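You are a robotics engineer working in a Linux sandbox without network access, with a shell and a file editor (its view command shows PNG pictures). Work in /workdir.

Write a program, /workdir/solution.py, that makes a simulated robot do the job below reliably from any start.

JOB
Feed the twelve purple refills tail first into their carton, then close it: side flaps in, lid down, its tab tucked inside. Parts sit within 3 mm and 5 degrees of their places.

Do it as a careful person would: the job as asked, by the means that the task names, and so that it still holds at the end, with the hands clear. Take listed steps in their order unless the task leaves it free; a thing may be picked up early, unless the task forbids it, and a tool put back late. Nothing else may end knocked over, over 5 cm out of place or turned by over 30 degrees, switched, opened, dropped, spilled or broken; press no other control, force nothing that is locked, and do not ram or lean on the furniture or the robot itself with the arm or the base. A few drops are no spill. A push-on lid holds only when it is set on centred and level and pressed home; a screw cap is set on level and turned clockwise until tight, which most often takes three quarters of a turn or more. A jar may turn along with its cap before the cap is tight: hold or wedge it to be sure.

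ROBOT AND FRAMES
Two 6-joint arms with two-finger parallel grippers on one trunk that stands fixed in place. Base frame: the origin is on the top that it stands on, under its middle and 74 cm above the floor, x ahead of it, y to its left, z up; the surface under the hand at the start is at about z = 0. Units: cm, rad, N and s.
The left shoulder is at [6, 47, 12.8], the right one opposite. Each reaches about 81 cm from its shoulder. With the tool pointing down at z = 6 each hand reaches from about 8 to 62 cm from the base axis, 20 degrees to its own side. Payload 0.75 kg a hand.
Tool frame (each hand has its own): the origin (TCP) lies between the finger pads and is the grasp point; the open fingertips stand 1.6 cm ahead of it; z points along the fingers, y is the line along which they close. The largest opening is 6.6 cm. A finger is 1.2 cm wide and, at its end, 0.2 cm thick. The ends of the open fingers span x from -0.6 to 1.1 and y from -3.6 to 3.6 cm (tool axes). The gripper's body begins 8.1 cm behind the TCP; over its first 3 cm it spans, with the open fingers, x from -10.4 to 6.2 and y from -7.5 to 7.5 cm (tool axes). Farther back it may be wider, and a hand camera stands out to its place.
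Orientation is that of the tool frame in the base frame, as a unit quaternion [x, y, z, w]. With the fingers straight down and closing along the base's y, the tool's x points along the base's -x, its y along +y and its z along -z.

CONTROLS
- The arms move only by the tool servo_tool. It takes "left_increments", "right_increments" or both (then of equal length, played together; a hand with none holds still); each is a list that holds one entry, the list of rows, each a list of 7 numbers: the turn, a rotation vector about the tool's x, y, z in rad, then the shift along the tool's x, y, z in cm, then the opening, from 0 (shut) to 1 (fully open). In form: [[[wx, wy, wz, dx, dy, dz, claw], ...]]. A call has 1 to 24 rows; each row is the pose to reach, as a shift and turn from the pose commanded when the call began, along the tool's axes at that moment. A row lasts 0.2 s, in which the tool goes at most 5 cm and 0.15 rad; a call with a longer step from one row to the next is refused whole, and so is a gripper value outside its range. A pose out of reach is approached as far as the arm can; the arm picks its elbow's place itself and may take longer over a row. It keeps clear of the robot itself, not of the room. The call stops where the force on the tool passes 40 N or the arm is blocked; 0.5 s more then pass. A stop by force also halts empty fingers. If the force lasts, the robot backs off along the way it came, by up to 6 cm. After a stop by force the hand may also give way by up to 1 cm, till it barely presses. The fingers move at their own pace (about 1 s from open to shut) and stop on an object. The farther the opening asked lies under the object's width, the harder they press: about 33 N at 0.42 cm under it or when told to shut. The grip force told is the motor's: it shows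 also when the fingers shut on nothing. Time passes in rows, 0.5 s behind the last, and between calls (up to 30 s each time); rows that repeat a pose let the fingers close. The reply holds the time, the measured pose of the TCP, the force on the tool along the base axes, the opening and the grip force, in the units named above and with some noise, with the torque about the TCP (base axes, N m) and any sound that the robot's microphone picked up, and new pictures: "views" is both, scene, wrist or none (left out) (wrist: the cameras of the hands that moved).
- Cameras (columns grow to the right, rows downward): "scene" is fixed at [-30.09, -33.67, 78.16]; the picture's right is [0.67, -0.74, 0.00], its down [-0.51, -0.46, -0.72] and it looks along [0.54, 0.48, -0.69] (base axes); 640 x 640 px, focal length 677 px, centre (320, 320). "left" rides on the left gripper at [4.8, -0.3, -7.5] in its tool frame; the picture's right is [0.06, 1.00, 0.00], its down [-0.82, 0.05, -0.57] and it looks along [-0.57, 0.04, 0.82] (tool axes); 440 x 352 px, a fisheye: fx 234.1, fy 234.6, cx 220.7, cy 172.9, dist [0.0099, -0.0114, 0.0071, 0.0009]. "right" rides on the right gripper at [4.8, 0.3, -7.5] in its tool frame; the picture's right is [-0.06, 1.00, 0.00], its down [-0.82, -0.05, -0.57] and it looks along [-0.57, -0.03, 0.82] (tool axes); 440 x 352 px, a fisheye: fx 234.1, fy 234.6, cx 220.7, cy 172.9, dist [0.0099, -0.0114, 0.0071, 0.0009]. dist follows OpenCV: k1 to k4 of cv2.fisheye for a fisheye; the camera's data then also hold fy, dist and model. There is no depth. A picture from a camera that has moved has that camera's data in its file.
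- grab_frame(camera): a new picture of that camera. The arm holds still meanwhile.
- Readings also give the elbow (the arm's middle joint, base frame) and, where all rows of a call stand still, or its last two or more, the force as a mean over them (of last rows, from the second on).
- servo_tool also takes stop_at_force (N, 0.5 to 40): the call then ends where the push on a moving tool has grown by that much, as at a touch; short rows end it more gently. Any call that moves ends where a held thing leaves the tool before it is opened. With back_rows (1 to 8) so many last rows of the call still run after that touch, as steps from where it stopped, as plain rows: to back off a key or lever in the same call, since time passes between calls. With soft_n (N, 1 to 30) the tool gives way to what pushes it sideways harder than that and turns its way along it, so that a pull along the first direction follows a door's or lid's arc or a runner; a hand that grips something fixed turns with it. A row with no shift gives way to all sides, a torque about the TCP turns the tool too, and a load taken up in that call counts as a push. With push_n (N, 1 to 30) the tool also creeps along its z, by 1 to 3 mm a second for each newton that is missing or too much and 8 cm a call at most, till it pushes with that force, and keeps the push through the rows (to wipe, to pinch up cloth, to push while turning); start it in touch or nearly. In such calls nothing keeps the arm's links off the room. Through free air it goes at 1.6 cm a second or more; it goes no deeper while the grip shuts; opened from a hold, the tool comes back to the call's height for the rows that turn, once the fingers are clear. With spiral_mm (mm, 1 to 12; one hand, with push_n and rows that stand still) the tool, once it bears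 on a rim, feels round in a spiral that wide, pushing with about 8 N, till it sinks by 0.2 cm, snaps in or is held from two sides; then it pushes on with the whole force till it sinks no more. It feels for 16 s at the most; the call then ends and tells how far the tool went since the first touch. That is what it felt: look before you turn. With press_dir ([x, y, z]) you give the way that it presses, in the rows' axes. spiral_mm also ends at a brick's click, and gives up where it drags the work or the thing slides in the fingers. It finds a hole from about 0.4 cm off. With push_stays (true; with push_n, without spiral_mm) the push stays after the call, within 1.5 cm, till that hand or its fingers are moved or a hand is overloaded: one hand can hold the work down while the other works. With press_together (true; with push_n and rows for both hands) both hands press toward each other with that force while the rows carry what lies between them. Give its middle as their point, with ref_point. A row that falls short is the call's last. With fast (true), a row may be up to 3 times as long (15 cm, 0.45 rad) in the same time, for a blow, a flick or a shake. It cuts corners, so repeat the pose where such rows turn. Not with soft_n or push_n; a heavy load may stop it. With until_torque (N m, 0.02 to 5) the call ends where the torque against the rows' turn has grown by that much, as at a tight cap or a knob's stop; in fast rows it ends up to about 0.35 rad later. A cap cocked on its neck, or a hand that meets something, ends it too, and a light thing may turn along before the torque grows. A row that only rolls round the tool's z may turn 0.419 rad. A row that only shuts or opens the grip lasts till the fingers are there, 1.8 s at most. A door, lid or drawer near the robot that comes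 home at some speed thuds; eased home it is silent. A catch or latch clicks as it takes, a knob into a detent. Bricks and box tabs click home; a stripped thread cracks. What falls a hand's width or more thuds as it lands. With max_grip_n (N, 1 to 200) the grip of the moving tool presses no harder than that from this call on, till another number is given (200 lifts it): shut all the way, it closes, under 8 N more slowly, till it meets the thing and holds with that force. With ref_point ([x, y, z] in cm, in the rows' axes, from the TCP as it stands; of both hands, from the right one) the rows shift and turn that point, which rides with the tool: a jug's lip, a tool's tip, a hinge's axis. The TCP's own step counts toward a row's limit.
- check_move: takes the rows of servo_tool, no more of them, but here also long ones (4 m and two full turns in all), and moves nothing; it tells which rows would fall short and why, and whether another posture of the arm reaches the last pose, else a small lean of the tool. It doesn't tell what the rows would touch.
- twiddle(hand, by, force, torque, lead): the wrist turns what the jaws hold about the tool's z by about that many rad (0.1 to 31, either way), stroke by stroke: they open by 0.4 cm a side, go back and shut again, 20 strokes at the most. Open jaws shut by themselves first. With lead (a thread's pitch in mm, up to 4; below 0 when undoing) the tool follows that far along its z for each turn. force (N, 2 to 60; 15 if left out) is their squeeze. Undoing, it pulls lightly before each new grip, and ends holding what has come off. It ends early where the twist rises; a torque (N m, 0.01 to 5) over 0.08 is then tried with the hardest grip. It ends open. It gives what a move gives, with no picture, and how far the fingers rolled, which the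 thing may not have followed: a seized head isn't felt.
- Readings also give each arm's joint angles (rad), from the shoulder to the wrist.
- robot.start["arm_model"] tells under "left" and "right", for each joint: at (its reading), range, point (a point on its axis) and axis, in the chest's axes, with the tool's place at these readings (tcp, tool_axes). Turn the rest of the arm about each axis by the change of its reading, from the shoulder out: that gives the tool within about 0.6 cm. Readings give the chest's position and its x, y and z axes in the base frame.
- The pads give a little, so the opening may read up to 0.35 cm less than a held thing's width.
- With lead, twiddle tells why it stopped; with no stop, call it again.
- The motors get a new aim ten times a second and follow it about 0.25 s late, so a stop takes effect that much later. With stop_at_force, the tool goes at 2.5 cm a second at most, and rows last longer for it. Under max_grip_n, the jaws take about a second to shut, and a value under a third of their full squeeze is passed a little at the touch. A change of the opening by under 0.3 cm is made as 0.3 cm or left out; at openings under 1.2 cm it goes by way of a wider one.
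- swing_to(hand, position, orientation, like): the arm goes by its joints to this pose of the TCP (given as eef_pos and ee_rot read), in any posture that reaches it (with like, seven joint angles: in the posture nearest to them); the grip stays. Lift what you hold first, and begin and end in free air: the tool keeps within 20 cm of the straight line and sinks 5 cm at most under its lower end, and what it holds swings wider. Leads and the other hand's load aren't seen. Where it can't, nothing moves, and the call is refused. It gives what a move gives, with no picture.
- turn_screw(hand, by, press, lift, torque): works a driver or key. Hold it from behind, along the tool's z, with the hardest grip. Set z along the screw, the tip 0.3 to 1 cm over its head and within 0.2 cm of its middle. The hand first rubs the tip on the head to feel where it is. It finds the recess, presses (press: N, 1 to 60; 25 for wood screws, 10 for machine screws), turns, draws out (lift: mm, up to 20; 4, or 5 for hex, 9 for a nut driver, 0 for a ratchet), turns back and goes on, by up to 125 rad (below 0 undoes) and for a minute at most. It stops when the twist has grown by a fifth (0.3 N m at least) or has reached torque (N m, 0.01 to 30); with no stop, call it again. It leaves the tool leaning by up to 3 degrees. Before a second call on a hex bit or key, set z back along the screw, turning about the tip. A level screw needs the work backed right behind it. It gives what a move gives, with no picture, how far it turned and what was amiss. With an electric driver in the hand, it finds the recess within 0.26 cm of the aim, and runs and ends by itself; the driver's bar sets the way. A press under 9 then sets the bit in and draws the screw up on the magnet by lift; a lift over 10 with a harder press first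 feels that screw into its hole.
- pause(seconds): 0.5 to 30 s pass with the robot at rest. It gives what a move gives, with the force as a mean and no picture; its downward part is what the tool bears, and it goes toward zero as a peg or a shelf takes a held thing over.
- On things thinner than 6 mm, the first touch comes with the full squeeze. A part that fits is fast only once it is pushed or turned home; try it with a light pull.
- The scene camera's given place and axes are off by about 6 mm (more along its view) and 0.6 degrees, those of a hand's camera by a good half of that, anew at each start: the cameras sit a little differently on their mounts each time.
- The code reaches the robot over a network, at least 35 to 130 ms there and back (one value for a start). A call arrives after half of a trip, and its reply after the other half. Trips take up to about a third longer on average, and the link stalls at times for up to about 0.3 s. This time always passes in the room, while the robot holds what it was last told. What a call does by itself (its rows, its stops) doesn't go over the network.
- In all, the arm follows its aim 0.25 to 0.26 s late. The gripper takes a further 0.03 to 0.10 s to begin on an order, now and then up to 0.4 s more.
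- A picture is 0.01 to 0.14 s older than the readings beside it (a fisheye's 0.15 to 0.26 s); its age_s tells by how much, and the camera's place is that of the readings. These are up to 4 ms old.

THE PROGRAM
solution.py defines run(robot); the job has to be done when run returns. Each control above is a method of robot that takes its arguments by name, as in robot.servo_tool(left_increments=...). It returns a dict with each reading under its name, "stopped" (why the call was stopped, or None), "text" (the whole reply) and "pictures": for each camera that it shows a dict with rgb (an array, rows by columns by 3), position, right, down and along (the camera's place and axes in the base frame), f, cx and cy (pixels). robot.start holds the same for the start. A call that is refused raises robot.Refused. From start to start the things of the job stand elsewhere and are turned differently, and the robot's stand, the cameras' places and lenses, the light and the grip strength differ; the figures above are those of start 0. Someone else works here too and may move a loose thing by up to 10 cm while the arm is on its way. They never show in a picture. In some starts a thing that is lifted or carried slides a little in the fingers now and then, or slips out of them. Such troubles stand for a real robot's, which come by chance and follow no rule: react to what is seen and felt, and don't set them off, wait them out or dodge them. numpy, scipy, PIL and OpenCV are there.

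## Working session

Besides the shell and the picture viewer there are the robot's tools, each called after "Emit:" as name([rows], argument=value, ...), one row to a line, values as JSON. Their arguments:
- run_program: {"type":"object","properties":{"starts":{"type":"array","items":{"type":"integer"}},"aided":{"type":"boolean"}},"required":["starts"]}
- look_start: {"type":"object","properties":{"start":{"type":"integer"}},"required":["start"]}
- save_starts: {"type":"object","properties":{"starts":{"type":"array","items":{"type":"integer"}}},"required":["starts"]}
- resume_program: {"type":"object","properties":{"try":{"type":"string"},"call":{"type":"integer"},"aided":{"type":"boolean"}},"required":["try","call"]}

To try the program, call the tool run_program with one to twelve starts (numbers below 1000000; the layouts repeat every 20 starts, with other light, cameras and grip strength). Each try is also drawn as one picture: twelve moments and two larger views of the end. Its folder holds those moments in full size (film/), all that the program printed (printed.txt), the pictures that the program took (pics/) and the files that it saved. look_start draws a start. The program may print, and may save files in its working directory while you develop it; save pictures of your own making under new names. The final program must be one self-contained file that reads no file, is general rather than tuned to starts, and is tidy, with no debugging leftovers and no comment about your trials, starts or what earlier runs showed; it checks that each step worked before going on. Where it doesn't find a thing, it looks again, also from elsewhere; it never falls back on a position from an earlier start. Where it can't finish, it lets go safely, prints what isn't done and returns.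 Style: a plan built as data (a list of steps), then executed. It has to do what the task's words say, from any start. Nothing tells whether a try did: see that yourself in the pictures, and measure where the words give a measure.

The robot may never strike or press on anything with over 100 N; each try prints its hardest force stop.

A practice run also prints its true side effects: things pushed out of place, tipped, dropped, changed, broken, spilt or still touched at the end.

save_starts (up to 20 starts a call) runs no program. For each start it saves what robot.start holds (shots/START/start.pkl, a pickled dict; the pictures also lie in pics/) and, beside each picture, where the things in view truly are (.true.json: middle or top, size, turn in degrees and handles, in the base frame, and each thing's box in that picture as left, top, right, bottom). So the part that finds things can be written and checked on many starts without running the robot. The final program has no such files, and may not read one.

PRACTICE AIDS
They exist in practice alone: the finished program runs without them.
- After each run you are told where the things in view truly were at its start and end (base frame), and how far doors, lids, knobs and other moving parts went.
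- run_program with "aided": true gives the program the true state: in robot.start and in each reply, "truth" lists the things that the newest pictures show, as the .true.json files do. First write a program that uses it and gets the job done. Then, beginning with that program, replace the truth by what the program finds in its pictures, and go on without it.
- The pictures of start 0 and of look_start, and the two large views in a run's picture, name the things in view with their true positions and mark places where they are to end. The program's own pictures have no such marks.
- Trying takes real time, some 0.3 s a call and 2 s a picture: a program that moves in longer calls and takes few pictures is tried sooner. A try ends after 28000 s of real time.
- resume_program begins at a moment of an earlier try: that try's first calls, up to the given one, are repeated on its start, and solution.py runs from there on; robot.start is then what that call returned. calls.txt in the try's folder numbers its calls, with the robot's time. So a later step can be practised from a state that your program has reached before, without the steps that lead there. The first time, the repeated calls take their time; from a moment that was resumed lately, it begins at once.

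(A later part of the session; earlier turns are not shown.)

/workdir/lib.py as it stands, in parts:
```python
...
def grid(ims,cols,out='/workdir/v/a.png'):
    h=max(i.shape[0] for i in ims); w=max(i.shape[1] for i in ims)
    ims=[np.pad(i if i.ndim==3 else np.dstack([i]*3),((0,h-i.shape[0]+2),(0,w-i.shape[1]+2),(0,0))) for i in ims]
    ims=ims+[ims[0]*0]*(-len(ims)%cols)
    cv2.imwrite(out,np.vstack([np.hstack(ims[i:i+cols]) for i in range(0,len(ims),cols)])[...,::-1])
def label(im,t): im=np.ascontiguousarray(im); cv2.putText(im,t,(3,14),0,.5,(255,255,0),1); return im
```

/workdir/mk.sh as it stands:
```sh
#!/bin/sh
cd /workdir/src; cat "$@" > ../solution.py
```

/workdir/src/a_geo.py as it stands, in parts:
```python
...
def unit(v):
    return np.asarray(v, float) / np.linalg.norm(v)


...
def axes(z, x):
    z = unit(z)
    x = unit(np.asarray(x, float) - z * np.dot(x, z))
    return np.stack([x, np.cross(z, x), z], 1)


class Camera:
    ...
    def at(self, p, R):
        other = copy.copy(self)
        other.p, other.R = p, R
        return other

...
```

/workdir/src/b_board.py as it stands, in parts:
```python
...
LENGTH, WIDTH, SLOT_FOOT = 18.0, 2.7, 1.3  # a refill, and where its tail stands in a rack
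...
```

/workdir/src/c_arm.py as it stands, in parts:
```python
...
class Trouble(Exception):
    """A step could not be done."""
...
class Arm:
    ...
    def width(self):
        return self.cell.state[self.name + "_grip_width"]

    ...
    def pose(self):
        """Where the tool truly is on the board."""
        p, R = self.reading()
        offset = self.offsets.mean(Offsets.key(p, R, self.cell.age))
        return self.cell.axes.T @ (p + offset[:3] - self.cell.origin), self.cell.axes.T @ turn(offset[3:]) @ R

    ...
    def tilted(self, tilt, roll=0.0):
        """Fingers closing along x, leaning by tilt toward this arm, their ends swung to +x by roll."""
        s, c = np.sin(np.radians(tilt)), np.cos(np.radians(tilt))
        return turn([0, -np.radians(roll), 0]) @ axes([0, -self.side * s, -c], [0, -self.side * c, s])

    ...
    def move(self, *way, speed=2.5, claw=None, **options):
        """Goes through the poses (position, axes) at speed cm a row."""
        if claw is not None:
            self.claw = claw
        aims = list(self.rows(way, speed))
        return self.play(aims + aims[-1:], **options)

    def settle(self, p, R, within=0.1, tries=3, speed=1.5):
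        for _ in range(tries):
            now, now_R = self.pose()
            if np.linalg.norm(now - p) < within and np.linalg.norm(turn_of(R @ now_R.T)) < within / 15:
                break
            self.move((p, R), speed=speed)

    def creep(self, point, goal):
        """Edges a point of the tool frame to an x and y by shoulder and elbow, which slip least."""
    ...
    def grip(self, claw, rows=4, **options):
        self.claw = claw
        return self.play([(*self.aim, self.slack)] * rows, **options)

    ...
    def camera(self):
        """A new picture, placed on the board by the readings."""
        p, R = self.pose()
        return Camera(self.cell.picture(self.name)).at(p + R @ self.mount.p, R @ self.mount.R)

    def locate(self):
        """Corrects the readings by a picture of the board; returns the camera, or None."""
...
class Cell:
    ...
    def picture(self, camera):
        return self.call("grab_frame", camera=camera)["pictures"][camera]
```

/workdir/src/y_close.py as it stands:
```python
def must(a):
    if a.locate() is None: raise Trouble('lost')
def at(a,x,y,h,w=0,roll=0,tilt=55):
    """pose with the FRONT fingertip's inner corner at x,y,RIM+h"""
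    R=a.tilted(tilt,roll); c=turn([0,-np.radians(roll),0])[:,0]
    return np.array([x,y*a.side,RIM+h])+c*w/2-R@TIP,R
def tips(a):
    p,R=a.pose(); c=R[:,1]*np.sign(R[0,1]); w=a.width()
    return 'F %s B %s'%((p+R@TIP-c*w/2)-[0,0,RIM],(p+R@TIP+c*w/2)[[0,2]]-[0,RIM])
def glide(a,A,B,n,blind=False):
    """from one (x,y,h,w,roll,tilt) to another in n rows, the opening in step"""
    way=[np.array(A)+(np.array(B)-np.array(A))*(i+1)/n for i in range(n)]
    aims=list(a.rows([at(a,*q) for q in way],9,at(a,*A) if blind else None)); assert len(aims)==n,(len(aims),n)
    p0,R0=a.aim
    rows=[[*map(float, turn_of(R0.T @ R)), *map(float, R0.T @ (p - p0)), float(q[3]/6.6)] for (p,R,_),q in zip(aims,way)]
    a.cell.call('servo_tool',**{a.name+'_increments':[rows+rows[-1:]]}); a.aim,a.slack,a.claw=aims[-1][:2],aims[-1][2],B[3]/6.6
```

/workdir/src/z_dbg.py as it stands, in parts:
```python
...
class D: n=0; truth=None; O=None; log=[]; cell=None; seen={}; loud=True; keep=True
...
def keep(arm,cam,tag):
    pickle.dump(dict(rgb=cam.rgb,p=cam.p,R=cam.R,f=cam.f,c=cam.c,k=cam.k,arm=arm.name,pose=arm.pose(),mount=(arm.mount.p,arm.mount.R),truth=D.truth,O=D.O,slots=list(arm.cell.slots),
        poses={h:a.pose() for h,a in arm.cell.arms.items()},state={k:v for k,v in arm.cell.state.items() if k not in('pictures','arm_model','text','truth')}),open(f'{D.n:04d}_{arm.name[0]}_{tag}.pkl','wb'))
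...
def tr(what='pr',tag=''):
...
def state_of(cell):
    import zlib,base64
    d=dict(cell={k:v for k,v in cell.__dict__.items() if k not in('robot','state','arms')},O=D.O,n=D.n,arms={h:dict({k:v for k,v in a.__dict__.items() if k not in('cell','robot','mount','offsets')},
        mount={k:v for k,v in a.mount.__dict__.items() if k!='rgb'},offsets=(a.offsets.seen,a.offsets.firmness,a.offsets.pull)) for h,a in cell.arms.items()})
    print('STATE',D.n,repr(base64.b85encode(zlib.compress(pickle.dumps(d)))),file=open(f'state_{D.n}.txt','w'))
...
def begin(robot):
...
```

```bash
cd /workdir; cat runs/031_start0/locate.txt; cat src/closure_ok.txt; cat src/e17.py src/e20.py src/e21.py; cat lib.py
```

```text
[4] l begin  [ 1.06 19.57 28.67] jump [ 1.01 -0.37 -0.83] [ 3.  -4.8 -2. ] m 0.94
[6] l begin  [-0.14 20.03 30.01] jump [-0.02 -0.07 -0.1 ] [-0.2  0.4  0.6] m 0.96
[8] r begin  [  0.56 -20.1   29.56] jump [ 0.52 -0.15  0.07] [ 0.2 -2.1 -1.3] m 0.96
[10] r begin  [ -0.13 -20.04  29.79] jump [-0.02  0.01 -0.07] [ 0.   0.  -0.3] m 0.86
[14] l must  [-1.48 -1.51 26.31] jump [-0.5  -0.33  0.17] [-1.6 -0.3 -0.7] m 1.0
[16] l must  [-0.79 -1.38 38.52] jump [ 0.14 -0.18  0.19] [-0.4 -0.3  1.4] m 1.0
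[19] r must  [-1.5   1.56 26.37] jump [-0.25  0.32  0.24] [1.1 0.5 0.2] m 0.99
[21] r must  [-0.7   1.32 38.62] jump [0.   0.03 0.19] [ 0.3  0.2 -0.6] m 1.0
[24] l must  [-4.06 22.97 22.67] jump [ 0.12 -0.06  0.12] [-0.3 -0.2  0.1] m 1.0
[29] l must  [-4.01 23.   18.82] jump [-0.18  0.02 -0.  ] [ 0.   0.1 -0.2] m 0.99
[39] l must  [ 1.38 -0.16 22.73] jump [ 0.18 -0.02  0.01] [-0.2 -0.3  0.3] m 0.99
[53] l must  [ 0.59 -0.26 26.16] jump [-0.01 -0.03 -0.01] [-0.  -0.1  0.1] m 0.96
[56] r must  [ -3.98 -22.89  22.66] jump [-0.11  0.12  0.1 ] [ 0.3  0.2 -0.2] m 0.99
[59] r must  [ -3.93 -23.02  19.04] jump [ 0.04 -0.02  0.01] [-0.  -0.  -0.1] m 0.99
[71] r must  [ 1.14  0.58 23.17] jump [-0.03  0.02  0.  ] [-0.1  0.  -0.2] m 1.0
[83] r must  [ 0.8   0.02 26.27] jump [-0.    0.02  0.01] [ 0.1 -0.1 -0. ] m 0.98
[86] r must  [  3.85 -23.28  22.33] jump [-0.09 -0.18 -0.2 ] [-0.7  0.3 -0.1] m 0.99
[88] r must  [  4.03 -23.14  18.91] jump [0.03 0.03 0.01] [-0.1  0.1  0. ] m 0.99
[98] r must  [ 0.5   0.17 22.87] jump [-0.02  0.01 -0.  ] [0. 0. 0.] m 0.99
[108] r must  [ 0.22  0.07 25.93] jump [-0.01 -0.01 -0.  ] [0. 0. 0.] m 0.92
[111] l must  [ 3.7  23.09 22.22] jump [-0.34  0.06 -0.15] [ 0.5  0.7 -0.2] m 0.99
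[115] l must  [ 4.08 23.06 18.94] jump [ 0.11  0.01 -0.02] [0.1 0.1 0.2] m 1.0
[125] l must  [ 0.4  -0.06 22.94] jump [-0.08 -0.02 -0.  ] [-0.  0. -0.] m 0.96
[134] l must  [ 0.54 -0.07 26.13] jump [ 0.03 -0.02  0.  ] [ 0.  -0.1 -0. ] m 0.96
[137] l must  [-3.94 18.83 22.6 ] jump [ 0.03 -0.07  0.02] [-0.3 -0.1 -0. ] m 0.99
[142] l must  [-4.21 18.47 19.04] jump [-0.03 -0.03  0.03] [-0.1 -0.  -0.1] m 0.99
[152] l must  [ 0.01 -0.43 23.  ] jump [ 0.   -0.01  0.  ] [-0. -0. -0.] m 0.94
[166] l must  [ 0.63 -0.08 26.09] jump [0.02 0.   0.  ] [ 0. -0.  0.] m 0.96
[169] r must  [ -4.09 -18.38  22.52] jump [-0.03  0.03  0.01] [0.1 0.1 0. ] m 1.0
[172] r must  [ -3.92 -18.67  19.09] jump [0.01 0.02 0.01] [ 0.  -0.1  0. ] m 1.0
[182] r must  [-0.23  0.03 23.08] jump [ 0.01  0.   -0.01] [-0. -0.  0.] m 0.87
[200] r must  [ 0.28  0.11 26.14] jump [ 0.02 -0.01 -0.  ] [ 0. -0. -0.] m 0.91
[203] r must  [  4.16 -18.67  22.31] jump [ 0.02  0.   -0.01] [ 0.   0.  -0.1] m 0.99
[207] r must  [  4.14 -18.52  19.22] jump [-0.   -0.01 -0.03] [-0.1 -0.   0. ] m 0.99
[219] r must  [-0.76  0.26 23.49] jump [ 0.01 -0.    0.  ] [ 0. -0.  0.] m 0.92
[233] r must  [ 0.47  0.04 25.95] jump [0.   0.01 0.01] [ 0. -0. -0.] m 0.96
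[236] l must  [ 4.11 18.55 22.37] jump [ 0.01 -0.02  0.01] [ 0.  0. -0.] m 0.99
[240] l must  [ 4.04 18.61 18.86] jump [-0.1  -0.01  0.01] [-0.   0.1 -0.1] m 1.0
[254] l must  [-0.7  -0.12 22.96] jump [ 0.02  0.   -0.01] [ 0. -0. -0.] m 0.79
[263] l must  [ 0.52 -0.   26.12] jump [ 0. -0.  0.] [ 0.  0. -0.] m 0.98
[266] l must  [-3.97 14.14 22.45] jump [-0.01  0.01  0.02] [-0.1  0.  -0. ] m 1.0
[270] l must  [-3.92 14.09 19.26] jump [-0.04 -0.01  0.02] [-0.1  0.  -0.1] m 0.98
[284] l must  [-1.21 -0.31 23.51] jump [ 0.04 -0.   -0.01] [ 0.  -0.1  0. ] m 0.83
[295] l must  [ 0.33 -0.04 25.97] jump [-0.01 -0.   -0.01] [-0.  0.  0.] m 0.94
[298] r must  [ -4.11 -13.95  22.25] jump [-0.04  0.03  0.03] [0.1 0.1 0. ] m 0.97
[302] r must  [ -4.06 -14.04  18.87] jump [ 0.01 -0.   -0.  ] [0.  0.  0.1] m 0.99
def run(robot):
    D.loud=False
    cell=restore(robot,S); L,Rr=cell.arms.values(); T=68; r=0
    def see(tag,loc):
        k=D.keep; D.keep=False
        if loc: L.locate()
        D.keep=True; keep(Rr,Rr.camera(),'obs')
        d={t['name'][18:]:t for t in D.truth if 'now' in t}
        print(D.n,tag,tips(L),'w%.2f'%L.width(),' '.join('%s %g'%(k[:3],v['now']) for k,v in sorted(d.items()) if k[1] in 'iu' and k[0]!='r'),(np.array(d['lid']['pivot'])-D.O).round(1) if 'lid' in d else '')
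    q=(-1.3,0,4.5,3,22,T)
    for *n,mode in ((-1.2,0,4.6,6,'s'),(-1.3,0,3.5,6,'l'),(-1.95,0,2.5,6,'l'),(-2.35,0,1.4,6,'l'),(-2.5,0,.3,6,'l'),(-2.3,0,-.6,6,''),(-1.7,0,-.6,6,'b'),
        (-1.7,0,.3,6,'b'),(-1.6,0,1.2,6,'b'),(-1.6,0,1.2,4.2,'b'),(-1.6,0,1.2,2.4,'b'),(-1.6,0,.7,2.4,'b'),(-1.6,0,.2,2.4,'b'),(-2.6,0,.3,2.4,'b'),(-2.6,0,-.2,2.4,'b'),(-2.6,0,4,2.4,'b')):
        n=(*n,r,T); glide(L,q,n,6,mode=='b'); q=n
        if mode=='s': L.locate(); L.settle(*at(L,*n),.15,3); state_of(cell)
        see(str(n[:4]),mode in ('l','s'))
def run(robot):
    D.loud=False
    cell=restore(robot,S); L,Rr=cell.arms.values(); T=68
    for a in (L,Rr):
        a.move(([0,14*a.side,27],a.tilted(T)),claw=1); must(a)
    def flap(a,x,w,roll):
        P=lambda y,h: at(a,x,y,h,w,roll,T)
        a.move(P(6,2),claw=1); must(a); a.move(P(5,1.3),claw=w/6.6); a.locate(); a.settle(*P(5,1.3),.2,2)
        a.move(P(2.3,1.3),P(1.5,.9),speed=.5); a.locate(); a.settle(*P(1.4,.35),.1,3); a.locate(); tr('p','flap '+tips(a))
    flap(Rr,-.7,0,25); flap(L,-.4,6.6,15)
    def see(tag,c=L): c.locate(); tr('p',tag+' '+tips(L)+' w%.2f'%L.width())
    q=(-.4,1.35,.25,6.6,15,T)
    for n in ((-.4,1.35,.25,4,18,T),(-.5,1.35,.3,3,22,T),(-.7,1.35,.3,2.4,22,T),(-1,1.35,.3,2.4,22,T)):
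        glide(L,q,n,6); q=n; see(str(n[:4])); cell.picture('scene')
    Rr.move(at(Rr,-1,2.5,.5,0,25,T),at(Rr,-1.5,6,1,0,25,T),speed=.6); see('R out')
    Rr.move(([0,-9,20.5],Rr.tilted(85)),claw=1); see('obs',Rr)
    state_of(cell)
def run(robot):
    D.loud=False
    cell=restore(robot,S); L,Rr=cell.arms.values(); T=68; r=22
    Rr.move(([0,-7.5,19],Rr.tilted(85))); Rr.locate()
    def see(tag,loc):
        k=D.keep; D.keep=False
        if loc: L.locate()
        D.keep=True; keep(Rr,Rr.camera(),'obs')
        d={t['name'][18:]:t for t in D.truth if 'now' in t}
        print(D.n,tag,tips(L),'w%.2f'%L.width(),' '.join('%s %g'%(k[:3],v['now']) for k,v in sorted(d.items()) if k[1] in 'iu' and k[0]!='r'),(np.array(d['lid']['pivot'])-D.O).round(1) if 'lid' in d else '')
    q=(-1,1.35,.3,2.4,22,T)
    for *n,mode in ((-2.5,1.35,.4,3,'l'),(-4.1,1.2,.3,3,'l'),(-4.1,.5,-.7,3,'l'),(-4.1,.5,4.6,3,'l'),(-1.3,0,4.5,3,'s'),(-1.3,0,3.5,3,'l'),(-2.05,0,2.5,3,'l'),(-2.5,0,1.3,3,'l'),(-2.65,0,.2,3,'l'),(-2.7,0,-.7,3,''),(-2.33,0,-.55,2.2,'b'),
        (-2.33,0,.95,2.2,'b'),(-1.56,0,1.12,1.3,'b'),(-1.56,0,.7,1.3,'b'),(-1.56,0,.3,1.3,'b'),(-2.5,0,.4,1.3,'b'),(-2.5,0,-.4,1.3,'b'),(-2.6,0,4,1.3,'b')):
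        n=(*n,r,T); glide(L,q,n,6,mode=='b'); q=n
        if mode=='s': L.locate(); L.settle(*at(L,*n),.15,3); state_of(cell)
        see(str(n[:4]),mode in ('l','s'))
def run(robot):
    D.loud=False
    cell=restore(robot,S); L,Rr=cell.arms.values(); T=68; r=0
    def see(tag,loc):
        k=D.keep; D.keep=False
        if loc: L.locate()
        D.keep=True; keep(Rr,Rr.camera(),'obs')
        d={t['name'][18:]:t for t in D.truth if 'now' in t}
        print(D.n,tag,tips(L),'w%.2f'%L.width(),' '.join('%s %g'%(k[:3],v['now']) for k,v in sorted(d.items()) if k[1] in 'iu' and k[0]!='r'),(np.array(d['lid']['pivot'])-D.O).round(1) if 'lid' in d else '')
    q=(-1.3,0,4.5,3,22,T)
    for *n,mode in ((-1.2,0,4.6,6,'s'),(-1.3,0,3.5,6,'l'),(-1.95,0,2.5,6,'l'),(-2.35,0,1.4,6,'l'),(-2.5,0,.3,6,'l'),(-2.3,0,-.6,6,''),(-1.7,0,-.6,6,'b'),
        (-1.7,0,.3,6,'b'),(-1.6,0,1.2,6,'b'),(-1.6,0,1.2,4.2,'b'),(-1.6,0,1.2,2.4,'b'),(-1.6,0,.7,2.4,'b'),(-1.6,0,.2,2.4,'b'),(-2.6,0,.3,2.4,'b'),(-2.6,0,-.2,2.4,'b'),(-2.6,0,4,2.4,'b')):
        n=(*n,r,T); glide(L,q,n,6,mode=='b'); q=n
        if mode=='s': L.locate(); L.settle(*at(L,*n),.15,3); state_of(cell)
        see(str(n[:4]),mode in ('l','s'))
import pickle,glob,json,time,sys
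for f in ('a_geo','b_board','c_arm'): exec(open(f'/workdir/src/{f}.py').read())
np.set_printoptions(precision=2,suppress=True,linewidth=170)
def load(f):
    d=pickle.load(open(f,'rb')); c=Camera.__new__(Camera)
    for k in ('rgb','p','R','f','c','k'): setattr(c,k,d[k])
    d['cam']=c; m=c.at(*d['mount']); d['M']=m; return d
def pic(f):
    j=json.load(open(f[:-4]+'.json')); j['rgb']=cv2.imread(f)[...,::-1].copy(); return Camera(j)
def ortho(c,o,u,v,ur,vr,res=.01,gain=None):
    a=np.arange(*ur,res); b=np.arange(*vr,res); P=np.array(o,float)+a[None,:,None]*np.array(u,float)+b[:,None,None]*np.array(v,float)
    uv=c.project(P).astype(np.float32); im=cv2.remap(c.rgb,uv[...,0],uv[...,1],cv2.INTER_CUBIC)
    return im if gain is None else (255*(im/255)**gain).astype(np.uint8)
def grid(ims,cols,out='/workdir/v/a.png'):
    h=max(i.shape[0] for i in ims); w=max(i.shape[1] for i in ims)
    ims=[np.pad(i if i.ndim==3 else np.dstack([i]*3),((0,h-i.shape[0]+2),(0,w-i.shape[1]+2),(0,0))) for i in ims]
    ims=ims+[ims[0]*0]*(-len(ims)%cols)
    cv2.imwrite(out,np.vstack([np.hstack(ims[i:i+cols]) for i in range(0,len(ims),cols)])[...,::-1])
def label(im,t): im=np.ascontiguousarray(im); cv2.putText(im,t,(3,14),0,.5,(255,255,0),1); return im
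```

```bash
cd /workdir; ls runs/031_start7/pics | grep scene | grep png | head -20; cat > t24.py <<'E'
from lib import *
fs=sorted(glob.glob('runs/031_start7/pics/*scene.png'))
print(len(fs))
ims=[cv2.imread(fs[i])[...,::-1] for i in (1,2,5,6)]
grid([label(i.copy(),'') for i in ims],2)
E
python3 t24.py
```

```text
000_scene.png
036_scene.png
041_scene.png
047_scene.png
057_scene.png
075_scene.png
080_scene.png
086_scene.png
090_scene.png
105_scene.png
112_scene.png
119_scene.png
128_scene.png
141_scene.png
145_scene.png
150_scene.png
152_scene.png
167_scene.png
171_scene.png
180_scene.png
37
```

View /workdir/v/a.png

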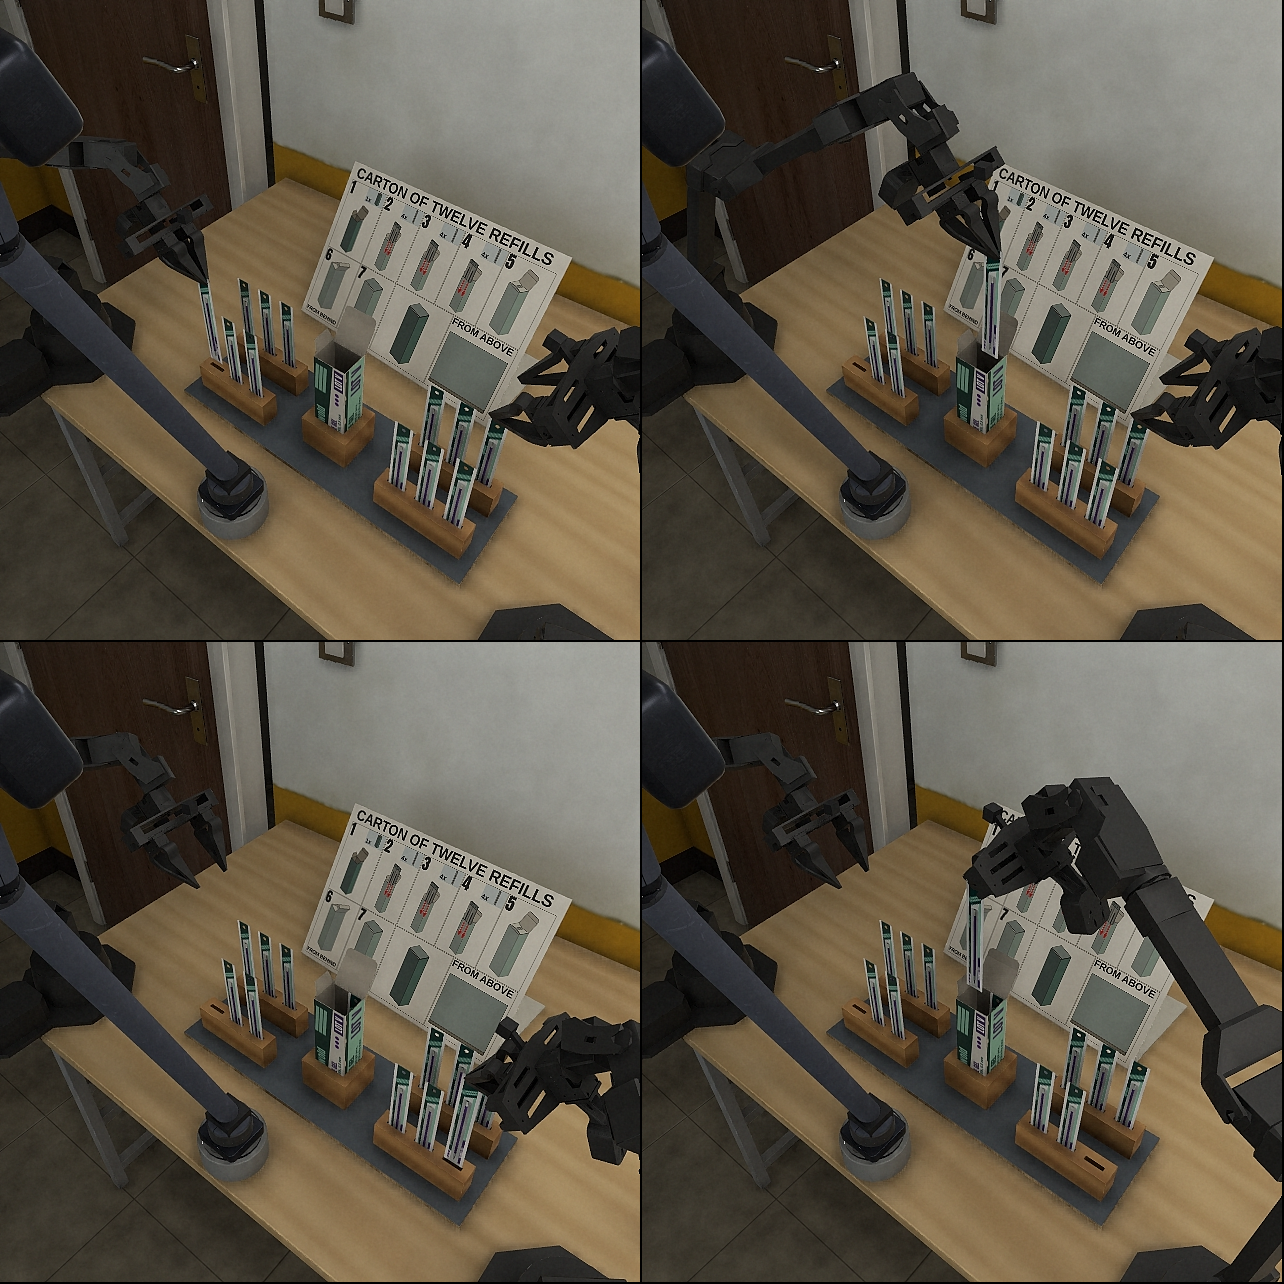

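```bash
cd /workdir; cat > src/e24.py <<'E'
def run(robot):
    D.loud=False; D.keep=False
    cell=begin(robot); L,Rr=cell.arms.values()
    for a in (L,Rr): a.move(([0,25*a.side,29],a.tilted(40)))
    for a in (L,Rr):
        R=a.tilted(40); a.move(([0,10*a.side,29],R),([-1,-a.side,27],R)); must(a); a.move(([-1,-a.side,38.5],R)); must(a)
        a.move(([0,25*a.side,29],R))
    try:
        fill(cell); cell.picture('scene'); inside(); state_of(cell); close(cell)
    except Trouble as e: print('TROUBLE',e); cell.picture('scene'); inside()
def inside(**k):
    T=[(*(t['centre']-D.O),t['tilt']) for t in D.truth if 'refill' in t['name'] and 'carton' not in t['name'] and abs(t['centre'][1]-D.O[1])<4 and 'board' not in t['name']]
    print(f'[{D.n}]',' '.join('(%.1f %.1f|%g)'%(t[0],t[1],t[3]) for t in sorted(T,key=lambda t:(t[1]>0,-t[0]))),**k)
def fill(cell):
    L,Rr=cell.arms.values(); log=open('log.txt','w')
    for i in range(12):
        a=L if i%4 in (0,3) else Rr; sg=a.side; R=a.tilted(40); k=i//2
        sx,sy=next(s for s in cell.slots if s[1]*sg>0)
        g=np.array([sx,sy+.6*sg,19.0])
        a.move(([sx,sy,26],R),(g+[0,0,3.3],R),claw=.4); must(a); a.settle(g+[0,0,3.3],R,.3,1)
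        a.move((g,R),speed=1.2); a.settle(g,R,.15,2); must(a)
        a.grip(0,5); p,Rt=a.pose()
        if a.width()<.03: raise Trouble('missed')
        foot=Rt.T@(np.array([sx,sy,SLOT_FOOT])-p); foot[1]=0; up=Rt.T@[0,0,1.]; up[1]=0; up=unit(up)
        cell.slots.remove((sx,sy))
        def held(f,lean=0):
            Q=axes([np.sin(np.radians(lean)),0,np.cos(np.radians(lean))],[0,1,0])@axes(up,R.T@[0,1,0]).T
            return np.array(f,float)-Q@foot,Q
        def ends():
            p,Rt=a.pose(); return p+Rt@foot,p+Rt@(foot+18*up)
        def say(tag):
            pc=cell.picture('scene'); f,h=ends(); c=(f+h)/2; T=min((t for t in D.truth if 'refill' in t['name']),key=lambda t:np.linalg.norm(np.array(t['centre'])-D.O-c)); t=np.array(T['centre'])-D.O
            print(i,tag,f,h[:2],'t-p',(t-c).round(2),a.width(),'yaw %.1f'%np.degrees(np.arcsin(a.pose()[1][1,1]*np.sign(a.pose()[1][0,1]))),T['tilt'],file=log)
            if tag in('lift','over'): pickle.dump(dict(pic=pc,f=f,h=h,T=T,O=D.O),open(f'held_{i:02d}_{tag}.pkl','wb'))
            if not np.linalg.norm(t-c)<.5: print(i,tag,'OFF',(t-c).round(1),'w',a.width())
            if a.width()<.03: raise Trouble('dropped')
        def bring(goal,tol,n,speed,lean=0):
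            for _ in range(n):
                f,h=ends()
                if (abs(f-goal)<tol).all() and (abs(h-f-[.314*lean,0,18])<[.2,.2,1]).all(): break
                a.move(held(goal,lean),speed=speed)
        a.move((p+[0,0,6],Rt),speed=1.2); say('lift')
        xf=1.35-.64*k-.22*(i%2); xe=min(-.2,-1.65+.17*(11-i)); y=-1.22*sg; ye=-.6*sg
        a.move(held([sx,sy,21.8]))
        a.move(held([-3.8,6.5*sg,21.6]),held([-3.8,ye,21.6]))
        a.move(held([xe,ye,21.3]),speed=1)
        if i<4: must(a)
        bring([xe,ye,20.9],[.15,.2,.6],6,1); say('over')
        a.move(held([xe,ye,18.3]),speed=.5)
        if ends()[0][2]>19.0: a.move(held(ends()[0]-[0,0,.8]),speed=.5)
        if ends()[0][2]>19.1: say('jam'); raise Trouble('jam')
        xl=max(xf-.4,-2.1); lean=1.8
        if not a.move(held([xe,-.9*sg,17]),held([min(xe,xe+.5*(xl-xe)) if xl<xe else xe+.3*(xl-xe),-1.05*sg,14],.5),held([xl,-1.1*sg,8],1.3),held([xl,-1.1*sg,5.2],lean),speed=.8): raise Trouble('stop')
        must(a)
        bring([max(xf-.25,-2.1),-1.1*sg,4.6 if i<4 else 4.1],[.25,.2,.3],3,.4,lean); say('near')
        a.creep(foot,[xf,y]); say('down')
        a.grip(.12,4); p,Rt=a.pose(); a.move((p+[0,0,2.5],Rt),speed=1); a.move(([.5,0,26],R),claw=.8); D.keep=True; must(a); D.keep=False; inside(file=log,flush=True)
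        a.move(([0,25*sg,29],R) if i%2==0 or i==11 else ([0,12*sg,27],R))
def close(cell):
    L,Rr=cell.arms.values(); T=68; log=open('close.txt','w')
    def see(tag,loc=True,obs=False):
        if loc: L.locate()
        if obs: keep(Rr,Rr.camera(),'obs')
        elif not loc: cell.picture('scene')
        d={t['name'][18:]:t for t in D.truth if 'now' in t}
        print(D.n,tag,tips(L),'w%.2f'%L.width(),' '.join('%s %g'%(k[:3],v['now']) for k,v in sorted(d.items())),(np.array(d['lid']['pivot'])-D.O).round(1) if 'lid' in d else '',file=log,flush=True)
    for a in (L,Rr):
        a.move(([0,14*a.side,27],a.tilted(T)),claw=1); must(a)
    def flap(a,x,w,roll):
        P=lambda y,h: at(a,x,y,h,w,roll,T)
        a.move(P(6,2),claw=1); must(a); a.move(P(5,1.3),claw=w/6.6); a.locate(); a.settle(*P(5,1.3),.2,2)
        a.move(P(2.3,1.3),P(1.5,.9),speed=.5); a.locate(); a.settle(*P(1.4,.35),.1,3); a.locate(); see('flap '+tips(a),False)
    flap(Rr,-.7,0,25); flap(L,-.4,6.6,15)
    q=(-.4,1.35,.25,6.6,15,T)
    for n in ((-.4,1.35,.25,4,18,T),(-.5,1.35,.3,3,22,T),(-.7,1.35,.3,2.4,22,T),(-1,1.35,.3,2.4,22,T)):
        glide(L,q,n,6); q=n; see(str(n[:4]))
    Rr.move(at(Rr,-1,2.5,.5,0,25,T),at(Rr,-1.5,6,1,0,25,T),speed=.6); see('R out')
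    Rr.move(([0,-7.5,19],Rr.tilted(85)),claw=1); Rr.locate()
    for *n,mode in ((-2.5,1.35,.4,3,22,'l'),(-4.1,1.2,.3,3,22,'l'),(-4.1,.5,-.7,3,22,'l'),(-4.1,.5,4.6,3,22,'l'),
        (-1.2,0,4.6,6,0,'s'),(-1.3,0,3.5,6,0,'l'),(-1.95,0,2.5,6,0,'l'),(-2.35,0,1.4,6,0,'l'),(-2.5,0,.3,6,0,'l'),(-2.3,0,-.6,6,0,''),(-1.7,0,-.6,6,0,'b'),
        (-1.7,0,.3,6,0,'b'),(-1.6,0,1.2,6,0,'b'),(-1.6,0,1.2,4.2,0,'b'),(-1.6,0,1.2,2.4,0,'b'),(-1.6,0,.7,2.4,0,'b'),(-1.6,0,.2,2.4,0,'b'),(-2.6,0,.3,2.4,0,'b'),(-2.6,0,-.2,2.4,0,'b'),(-2.6,0,4,2.4,0,'b')):
        n=(*n,T); glide(L,q,n,6,mode=='b'); q=n
        if mode=='s': L.locate(); L.settle(*at(L,*n),.15,3); state_of(cell)
        see(str(n[:4]),mode in ('l','s'),True)
    L.move(([-2,14,28],L.tilted(T)),claw=1); Rr.move(([0,-14,24],Rr.tilted(T))); cell.picture('scene'); tr('p','end')
E
./mk.sh a_geo.py b_board.py c_arm.py z_dbg.py y_close.py e24.py; python3 -c "import solution"
```

```text
(no output)
```

Emit:
run_program(starts=[1,7,8], aided=true)

```text
start 1: the program ran to its end; ended at 599 s after 527 calls; force stops 0; side effects: none; picture: runs/032_start1/film.png
truly, at the start (base frame, cm): purple ink refill middle [14.8, 14.0, 10.3], turned -180.0 degrees; purple ink refill middle [22.8, 14.0, 10.3], turned -180.0 degrees; purple ink refill middle [14.8, 18.5, 10.3], turned -180.0 degrees; purple ink refill middle [22.8, 18.5, 10.3], turned -180.0 degrees; purple ink refill middle [14.8, 23.0, 10.3], turned -180.0 degrees; purple ink refill middle [22.8, 23.0, 10.3], turned -180.0 degrees; purple ink refill middle [14.8, -13.0, 10.3], turned -180.0 degrees; purple ink refill middle [22.8, -13.0, 10.3], turned -180.0 degrees; purple ink refill middle [14.8, -17.5, 10.3], turned -180.0 degrees; purple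 ink refill middle [22.8, -17.5, 10.3], turned -180.0 degrees; purple ink refill middle [14.8, -22.0, 10.3], turned -180.0 degrees; purple ink refill middle [22.8, -22.0, 10.3], turned -180.0 degrees; purple ink carton tuck tab middle [23.4, 0.5, 24.1], turned to 12.0 degrees (shut 100.0, open 0.0); purple ink carton lid middle [22.0, 0.5, 21.7], turned to 122.0 degrees (shut 0.0, open 150.0); purple ink carton left flap middle [18.9, 3.6, 21.1], turned to 112.0 degrees (shut 0.0, open 140.0); purple ink carton right flap middle [19.0, -2.7, 21.0], turned to 118.0 degrees (shut 0.0, open 140.0)
truly, at the end (base frame, cm): purple ink refill middle [17.7, -0.6, 10.5], turned -8.0 degrees; purple ink refill middle [19.0, -0.8, 10.5], turned -4.0 degrees; purple ink refill middle [18.3, -0.8, 10.5], turned 4.0 degrees; purple ink refill middle [20.6, -0.8, 10.5], turned 177.0 degrees; purple ink refill middle [19.6, -0.8, 10.5], turned 5.0 degrees; purple ink refill middle [17.6, 1.8, 10.5], turned -4.0 degrees; purple ink refill middle [18.3, 1.8, 10.5], turned -2.0 degrees; purple ink carton right flap middle [19.0, -1.2, 20.4], turned to 15.5 degrees (shut 0.0, open 140.0); purple ink carton tuck tab middle [18.2, 0.5, 24.1], turned to 0.0 degrees (shut 100.0, open 0.0); purple ink carton lid middle [19.9, 0.5, 21.8], turned to 53.3 degrees (shut 0.0, open 150.0); purple ink carton left flap middle [19.0, 2.2, 20.4], turned to 15.5 degrees (shut 0.0, open 140.0); purple ink refill carton middle [18.9, 0.5, 10.7], turned -90.0 degrees; refill packing board middle [18.8, 0.5, 3.5], turned -90.0 degrees; refill carton leaflet middle [42.3, -3.3, 13.3], turned -80.0 degrees
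truly, parts that move: purple ink carton tuck tab turns from 100 (shut) to 0 (open) degrees: 12 at the start, -0 to 12.5 on the way, 0 at the end; purple ink carton lid turns from 0 (shut) to 150 (open) degrees: 122 at the start, 10.7 to 124.2 on the way, 53.3 at the end; purple ink carton left flap turns from 0 (shut) to 140 (open) degrees: 112 at the start, 1.4 to 112.1 on the way, 15.5 at the end; purple ink carton right flap turns from 0 (shut) to 140 (open) degrees: 118 at the start, 3.1 to 118.1 on the way, 15.5 at the end
[432] (1.9 -1.3|88) (1.1 -1.2|87) (0.6 -1.3|87) (-0.2 -1.3|87) (-0.8 -1.2|87) (-1.7 -1.3|88) (1.6 1.2|88) (1.1 1.2|88) (0.4 1.0|87) (-0.2 1.2|87) (-0.9 1.2|86) (-1.4 1.2|87)
[523] STOP stopped in row 5 (left hand): the held thing left the tool; the comman
[527]   end {'carton': ([0.1, 0.0, 10.7], -90.0, 0), 'hinge': [2.1, 0.0, 20.1], 'left flap': 15.5, 'lid': 53.3, 'right flap': 15.5, 'tuck tab': 0.0}

start 7: the program ran to its end; ended at 605 s after 508 calls; force stops 0; side effects: none; picture: runs/032_start7/film.png
truly, at the start (base frame, cm): purple ink refill middle [14.8, 9.0, 10.3], turned 180.0 degrees; purple ink refill middle [22.8, 9.0, 10.3], turned 180.0 degrees; purple ink refill middle [14.8, 13.5, 10.3], turned 180.0 degrees; purple ink refill middle [22.8, 13.5, 10.3], turned 180.0 degrees; purple ink refill middle [14.8, 18.0, 10.3], turned 180.0 degrees; purple ink refill middle [22.8, 18.0, 10.3], turned 180.0 degrees; purple ink refill middle [14.8, -18.0, 10.3], turned 180.0 degrees; purple ink refill middle [22.8, -18.0, 10.3], turned 180.0 degrees; purple ink refill middle [14.8, -22.5, 10.3], turned 180.0 degrees; purple ink refill middle [22.8, -22.5, 10.3], turned 180.0 degrees; purple ink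 refill middle [14.8, -27.0, 10.3], turned 180.0 degrees; purple ink refill middle [22.8, -27.0, 10.3], turned 180.0 degrees; purple ink carton tuck tab middle [23.4, -4.5, 24.1], turned to 12.0 degrees (shut 100.0, open 0.0); purple ink carton lid middle [22.0, -4.5, 21.7], turned to 122.0 degrees (shut 0.0, open 150.0); purple ink carton left flap middle [19.0, -1.4, 21.1], turned to 112.0 degrees (shut 0.0, open 140.0); purple ink refill carton middle [18.8, -4.5, 10.7], turned -90.0 degrees
truly, at the end (base frame, cm): purple ink refill middle [17.6, -5.7, 10.5], turned -5.0 degrees; purple ink refill middle [16.9, -5.7, 10.5], turned 3.0 degrees; purple ink refill middle [18.2, -5.8, 10.5], turned 2.0 degrees; purple ink refill middle [17.5, -3.2, 10.5], turned 0.0 degrees; purple ink refill middle [17.0, -3.3, 10.5], turned 4.0 degrees; purple ink refill middle [18.8, -3.2, 10.5], turned -1.0 degrees; purple ink refill middle [18.2, -3.2, 10.5], turned 9.0 degrees; purple ink carton right flap middle [19.0, -6.2, 20.5], turned to 16.2 degrees (shut 0.0, open 140.0); purple ink carton tuck tab middle [18.3, -4.5, 24.1], turned to 0.0 degrees (shut 100.0, open 0.0); purple ink carton lid middle [19.9, -4.5, 21.8], turned to 54.5 degrees (shut 0.0, open 150.0); purple ink carton left flap middle [19.0, -2.8, 20.5], turned to 16.2 degrees (shut 0.0, open 140.0); purple ink refill carton middle [18.8, -4.5, 10.7], turned -90.0 degrees; refill packing board middle [18.8, -4.5, 3.5], turned -90.0 degrees; refill carton leaflet middle [46.9, -1.4, 13.3], turned -94.0 degrees
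truly, parts that move: purple ink carton tuck tab turns from 100 (shut) to 0 (open) degrees: 12 at the start, -0 to 12 on the way, 0 at the end; purple ink carton lid turns from 0 (shut) to 150 (open) degrees: 122 at the start, 10.9 to 124.4 on the way, 54.5 at the end; purple ink carton left flap turns from 0 (shut) to 140 (open) degrees: 112 at the start, -0 to 112.1 on the way, 16.2 at the end; purple ink carton right flap turns from 0 (shut) to 140 (open) degrees: 118 at the start, 2.2 to 118.1 on the way, 16.2 at the end
[414] (1.8 -1.3|88) (1.0 -1.2|87) (0.5 -1.3|87) (-0.2 -1.1|87) (-0.9 -1.3|87) (-1.7 -1.3|88) (1.6 1.1|88) (1.1 1.2|88) (0.4 1.1|87) (-0.3 1.2|87) (-0.9 1.2|87) (-1.5 1.1|87)
[504] STOP stopped in row 6 (left hand): the held thing left the tool; the comman
[508]   end {'carton': ([0.0, 0.0, 10.7], -90.0, 0), 'hinge': [2.1, 0.0, 20.1], 'left flap': 16.2, 'lid': 54.5, 'right flap': 16.2, 'tuck tab': 0.0}

start 8: the program ran to its end; ended at 589 s after 525 calls; force stops 0; side effects: none; picture: runs/032_start8/film.png
truly, at the start (base frame, cm): purple ink refill middle [14.8, 14.0, 10.3], turned 180.0 degrees; purple ink refill middle [22.8, 14.0, 10.3], turned 180.0 degrees; purple ink refill middle [14.8, 18.5, 10.3], turned 180.0 degrees; purple ink refill middle [22.8, 18.5, 10.3], turned 180.0 degrees; purple ink refill middle [14.8, 23.0, 10.3], turned 180.0 degrees; purple ink refill middle [22.8, 23.0, 10.3], turned 180.0 degrees; purple ink refill middle [14.8, -13.0, 10.3], turned 180.0 degrees; purple ink refill middle [22.8, -13.0, 10.3], turned 180.0 degrees; purple ink refill middle [14.8, -17.5, 10.3], turned 180.0 degrees; purple ink refill middle [22.8, -17.5, 10.3], turned 180.0 degrees; purple ink refill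 middle [14.8, -22.0, 10.3], turned 180.0 degrees; purple ink refill middle [22.8, -22.0, 10.3], turned 180.0 degrees; purple ink carton tuck tab middle [23.4, 0.5, 24.1], turned to 12.0 degrees (shut 100.0, open 0.0); purple ink carton lid middle [22.0, 0.5, 21.7], turned to 122.0 degrees (shut 0.0, open 150.0); purple ink carton left flap middle [19.0, 3.6, 21.1], turned to 112.0 degrees (shut 0.0, open 140.0); purple ink carton right flap middle [19.0, -2.7, 21.0], turned to 118.0 degrees (shut 0.0, open 140.0)
truly, at the end (base frame, cm): purple ink refill middle [17.4, -0.7, 10.5], turned -9.0 degrees; purple ink refill middle [18.0, -0.8, 10.5], turned 6.0 degrees; purple ink refill middle [17.4, 1.7, 10.5], turned -1.0 degrees; purple ink refill middle [18.6, 1.7, 10.5], turned -1.0 degrees; purple ink refill middle [18.0, 1.5, 10.5], turned 10.0 degrees; purple ink carton right flap middle [18.9, -1.2, 20.3], turned to 9.1 degrees (shut 0.0, open 140.0); purple ink carton tuck tab middle [17.0, 0.4, 23.0], turned to 19.3 degrees (shut 100.0, open 0.0); purple ink carton lid middle [19.4, 0.4, 21.5], turned to 38.2 degrees (shut 0.0, open 150.0); purple ink carton left flap middle [18.9, 2.1, 20.3], turned to 9.1 degrees (shut 0.0, open 140.0); purple ink refill carton middle [18.7, 0.4, 10.7], turned -90.0 degrees; refill packing board middle [18.8, 0.5, 3.5], turned -90.0 degrees; refill carton leaflet middle [42.1, 4.3, 13.3], turned -83.0 degrees
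truly, parts that move: purple ink carton tuck tab turns from 100 (shut) to 0 (open) degrees: 12 at the start, 12 to 40.2 on the way, 19.3 at the end; purple ink carton lid turns from 0 (shut) to 150 (open) degrees: 122 at the start, -0 to 125.4 on the way, 38.2 at the end; purple ink carton left flap turns from 0 (shut) to 140 (open) degrees: 112 at the start, 1.4 to 112.1 on the way, 9.1 at the end; purple ink carton right flap turns from 0 (shut) to 140 (open) degrees: 118 at the start, 1.4 to 118.1 on the way, 9.1 at the end
[434] (1.8 -1.2|88) (1.0 -1.2|87) (0.5 -1.3|87) (-0.2 -1.2|86) (-0.9 -1.2|87) (-1.6 -1.2|87) (1.6 1.3|88) (1.1 1.3|88) (0.3 1.3|87) (-0.2 1.1|87) (-0.9 1.2|86) (-1.4 1.3|87)
[483] l see LOST [-3.13  1.71 25.72] jump [0. 0. 0.] [0. 0. 0.] m 0.4
[525]   end {'carton': ([-0.1, -0.1, 10.7], -90.0, 0), 'hinge': [2.0, -0.1, 20.1], 'left flap': 9.1, 'lid': 38.2, 'right flap': 9.1, 'tuck tab': 19.3}
```

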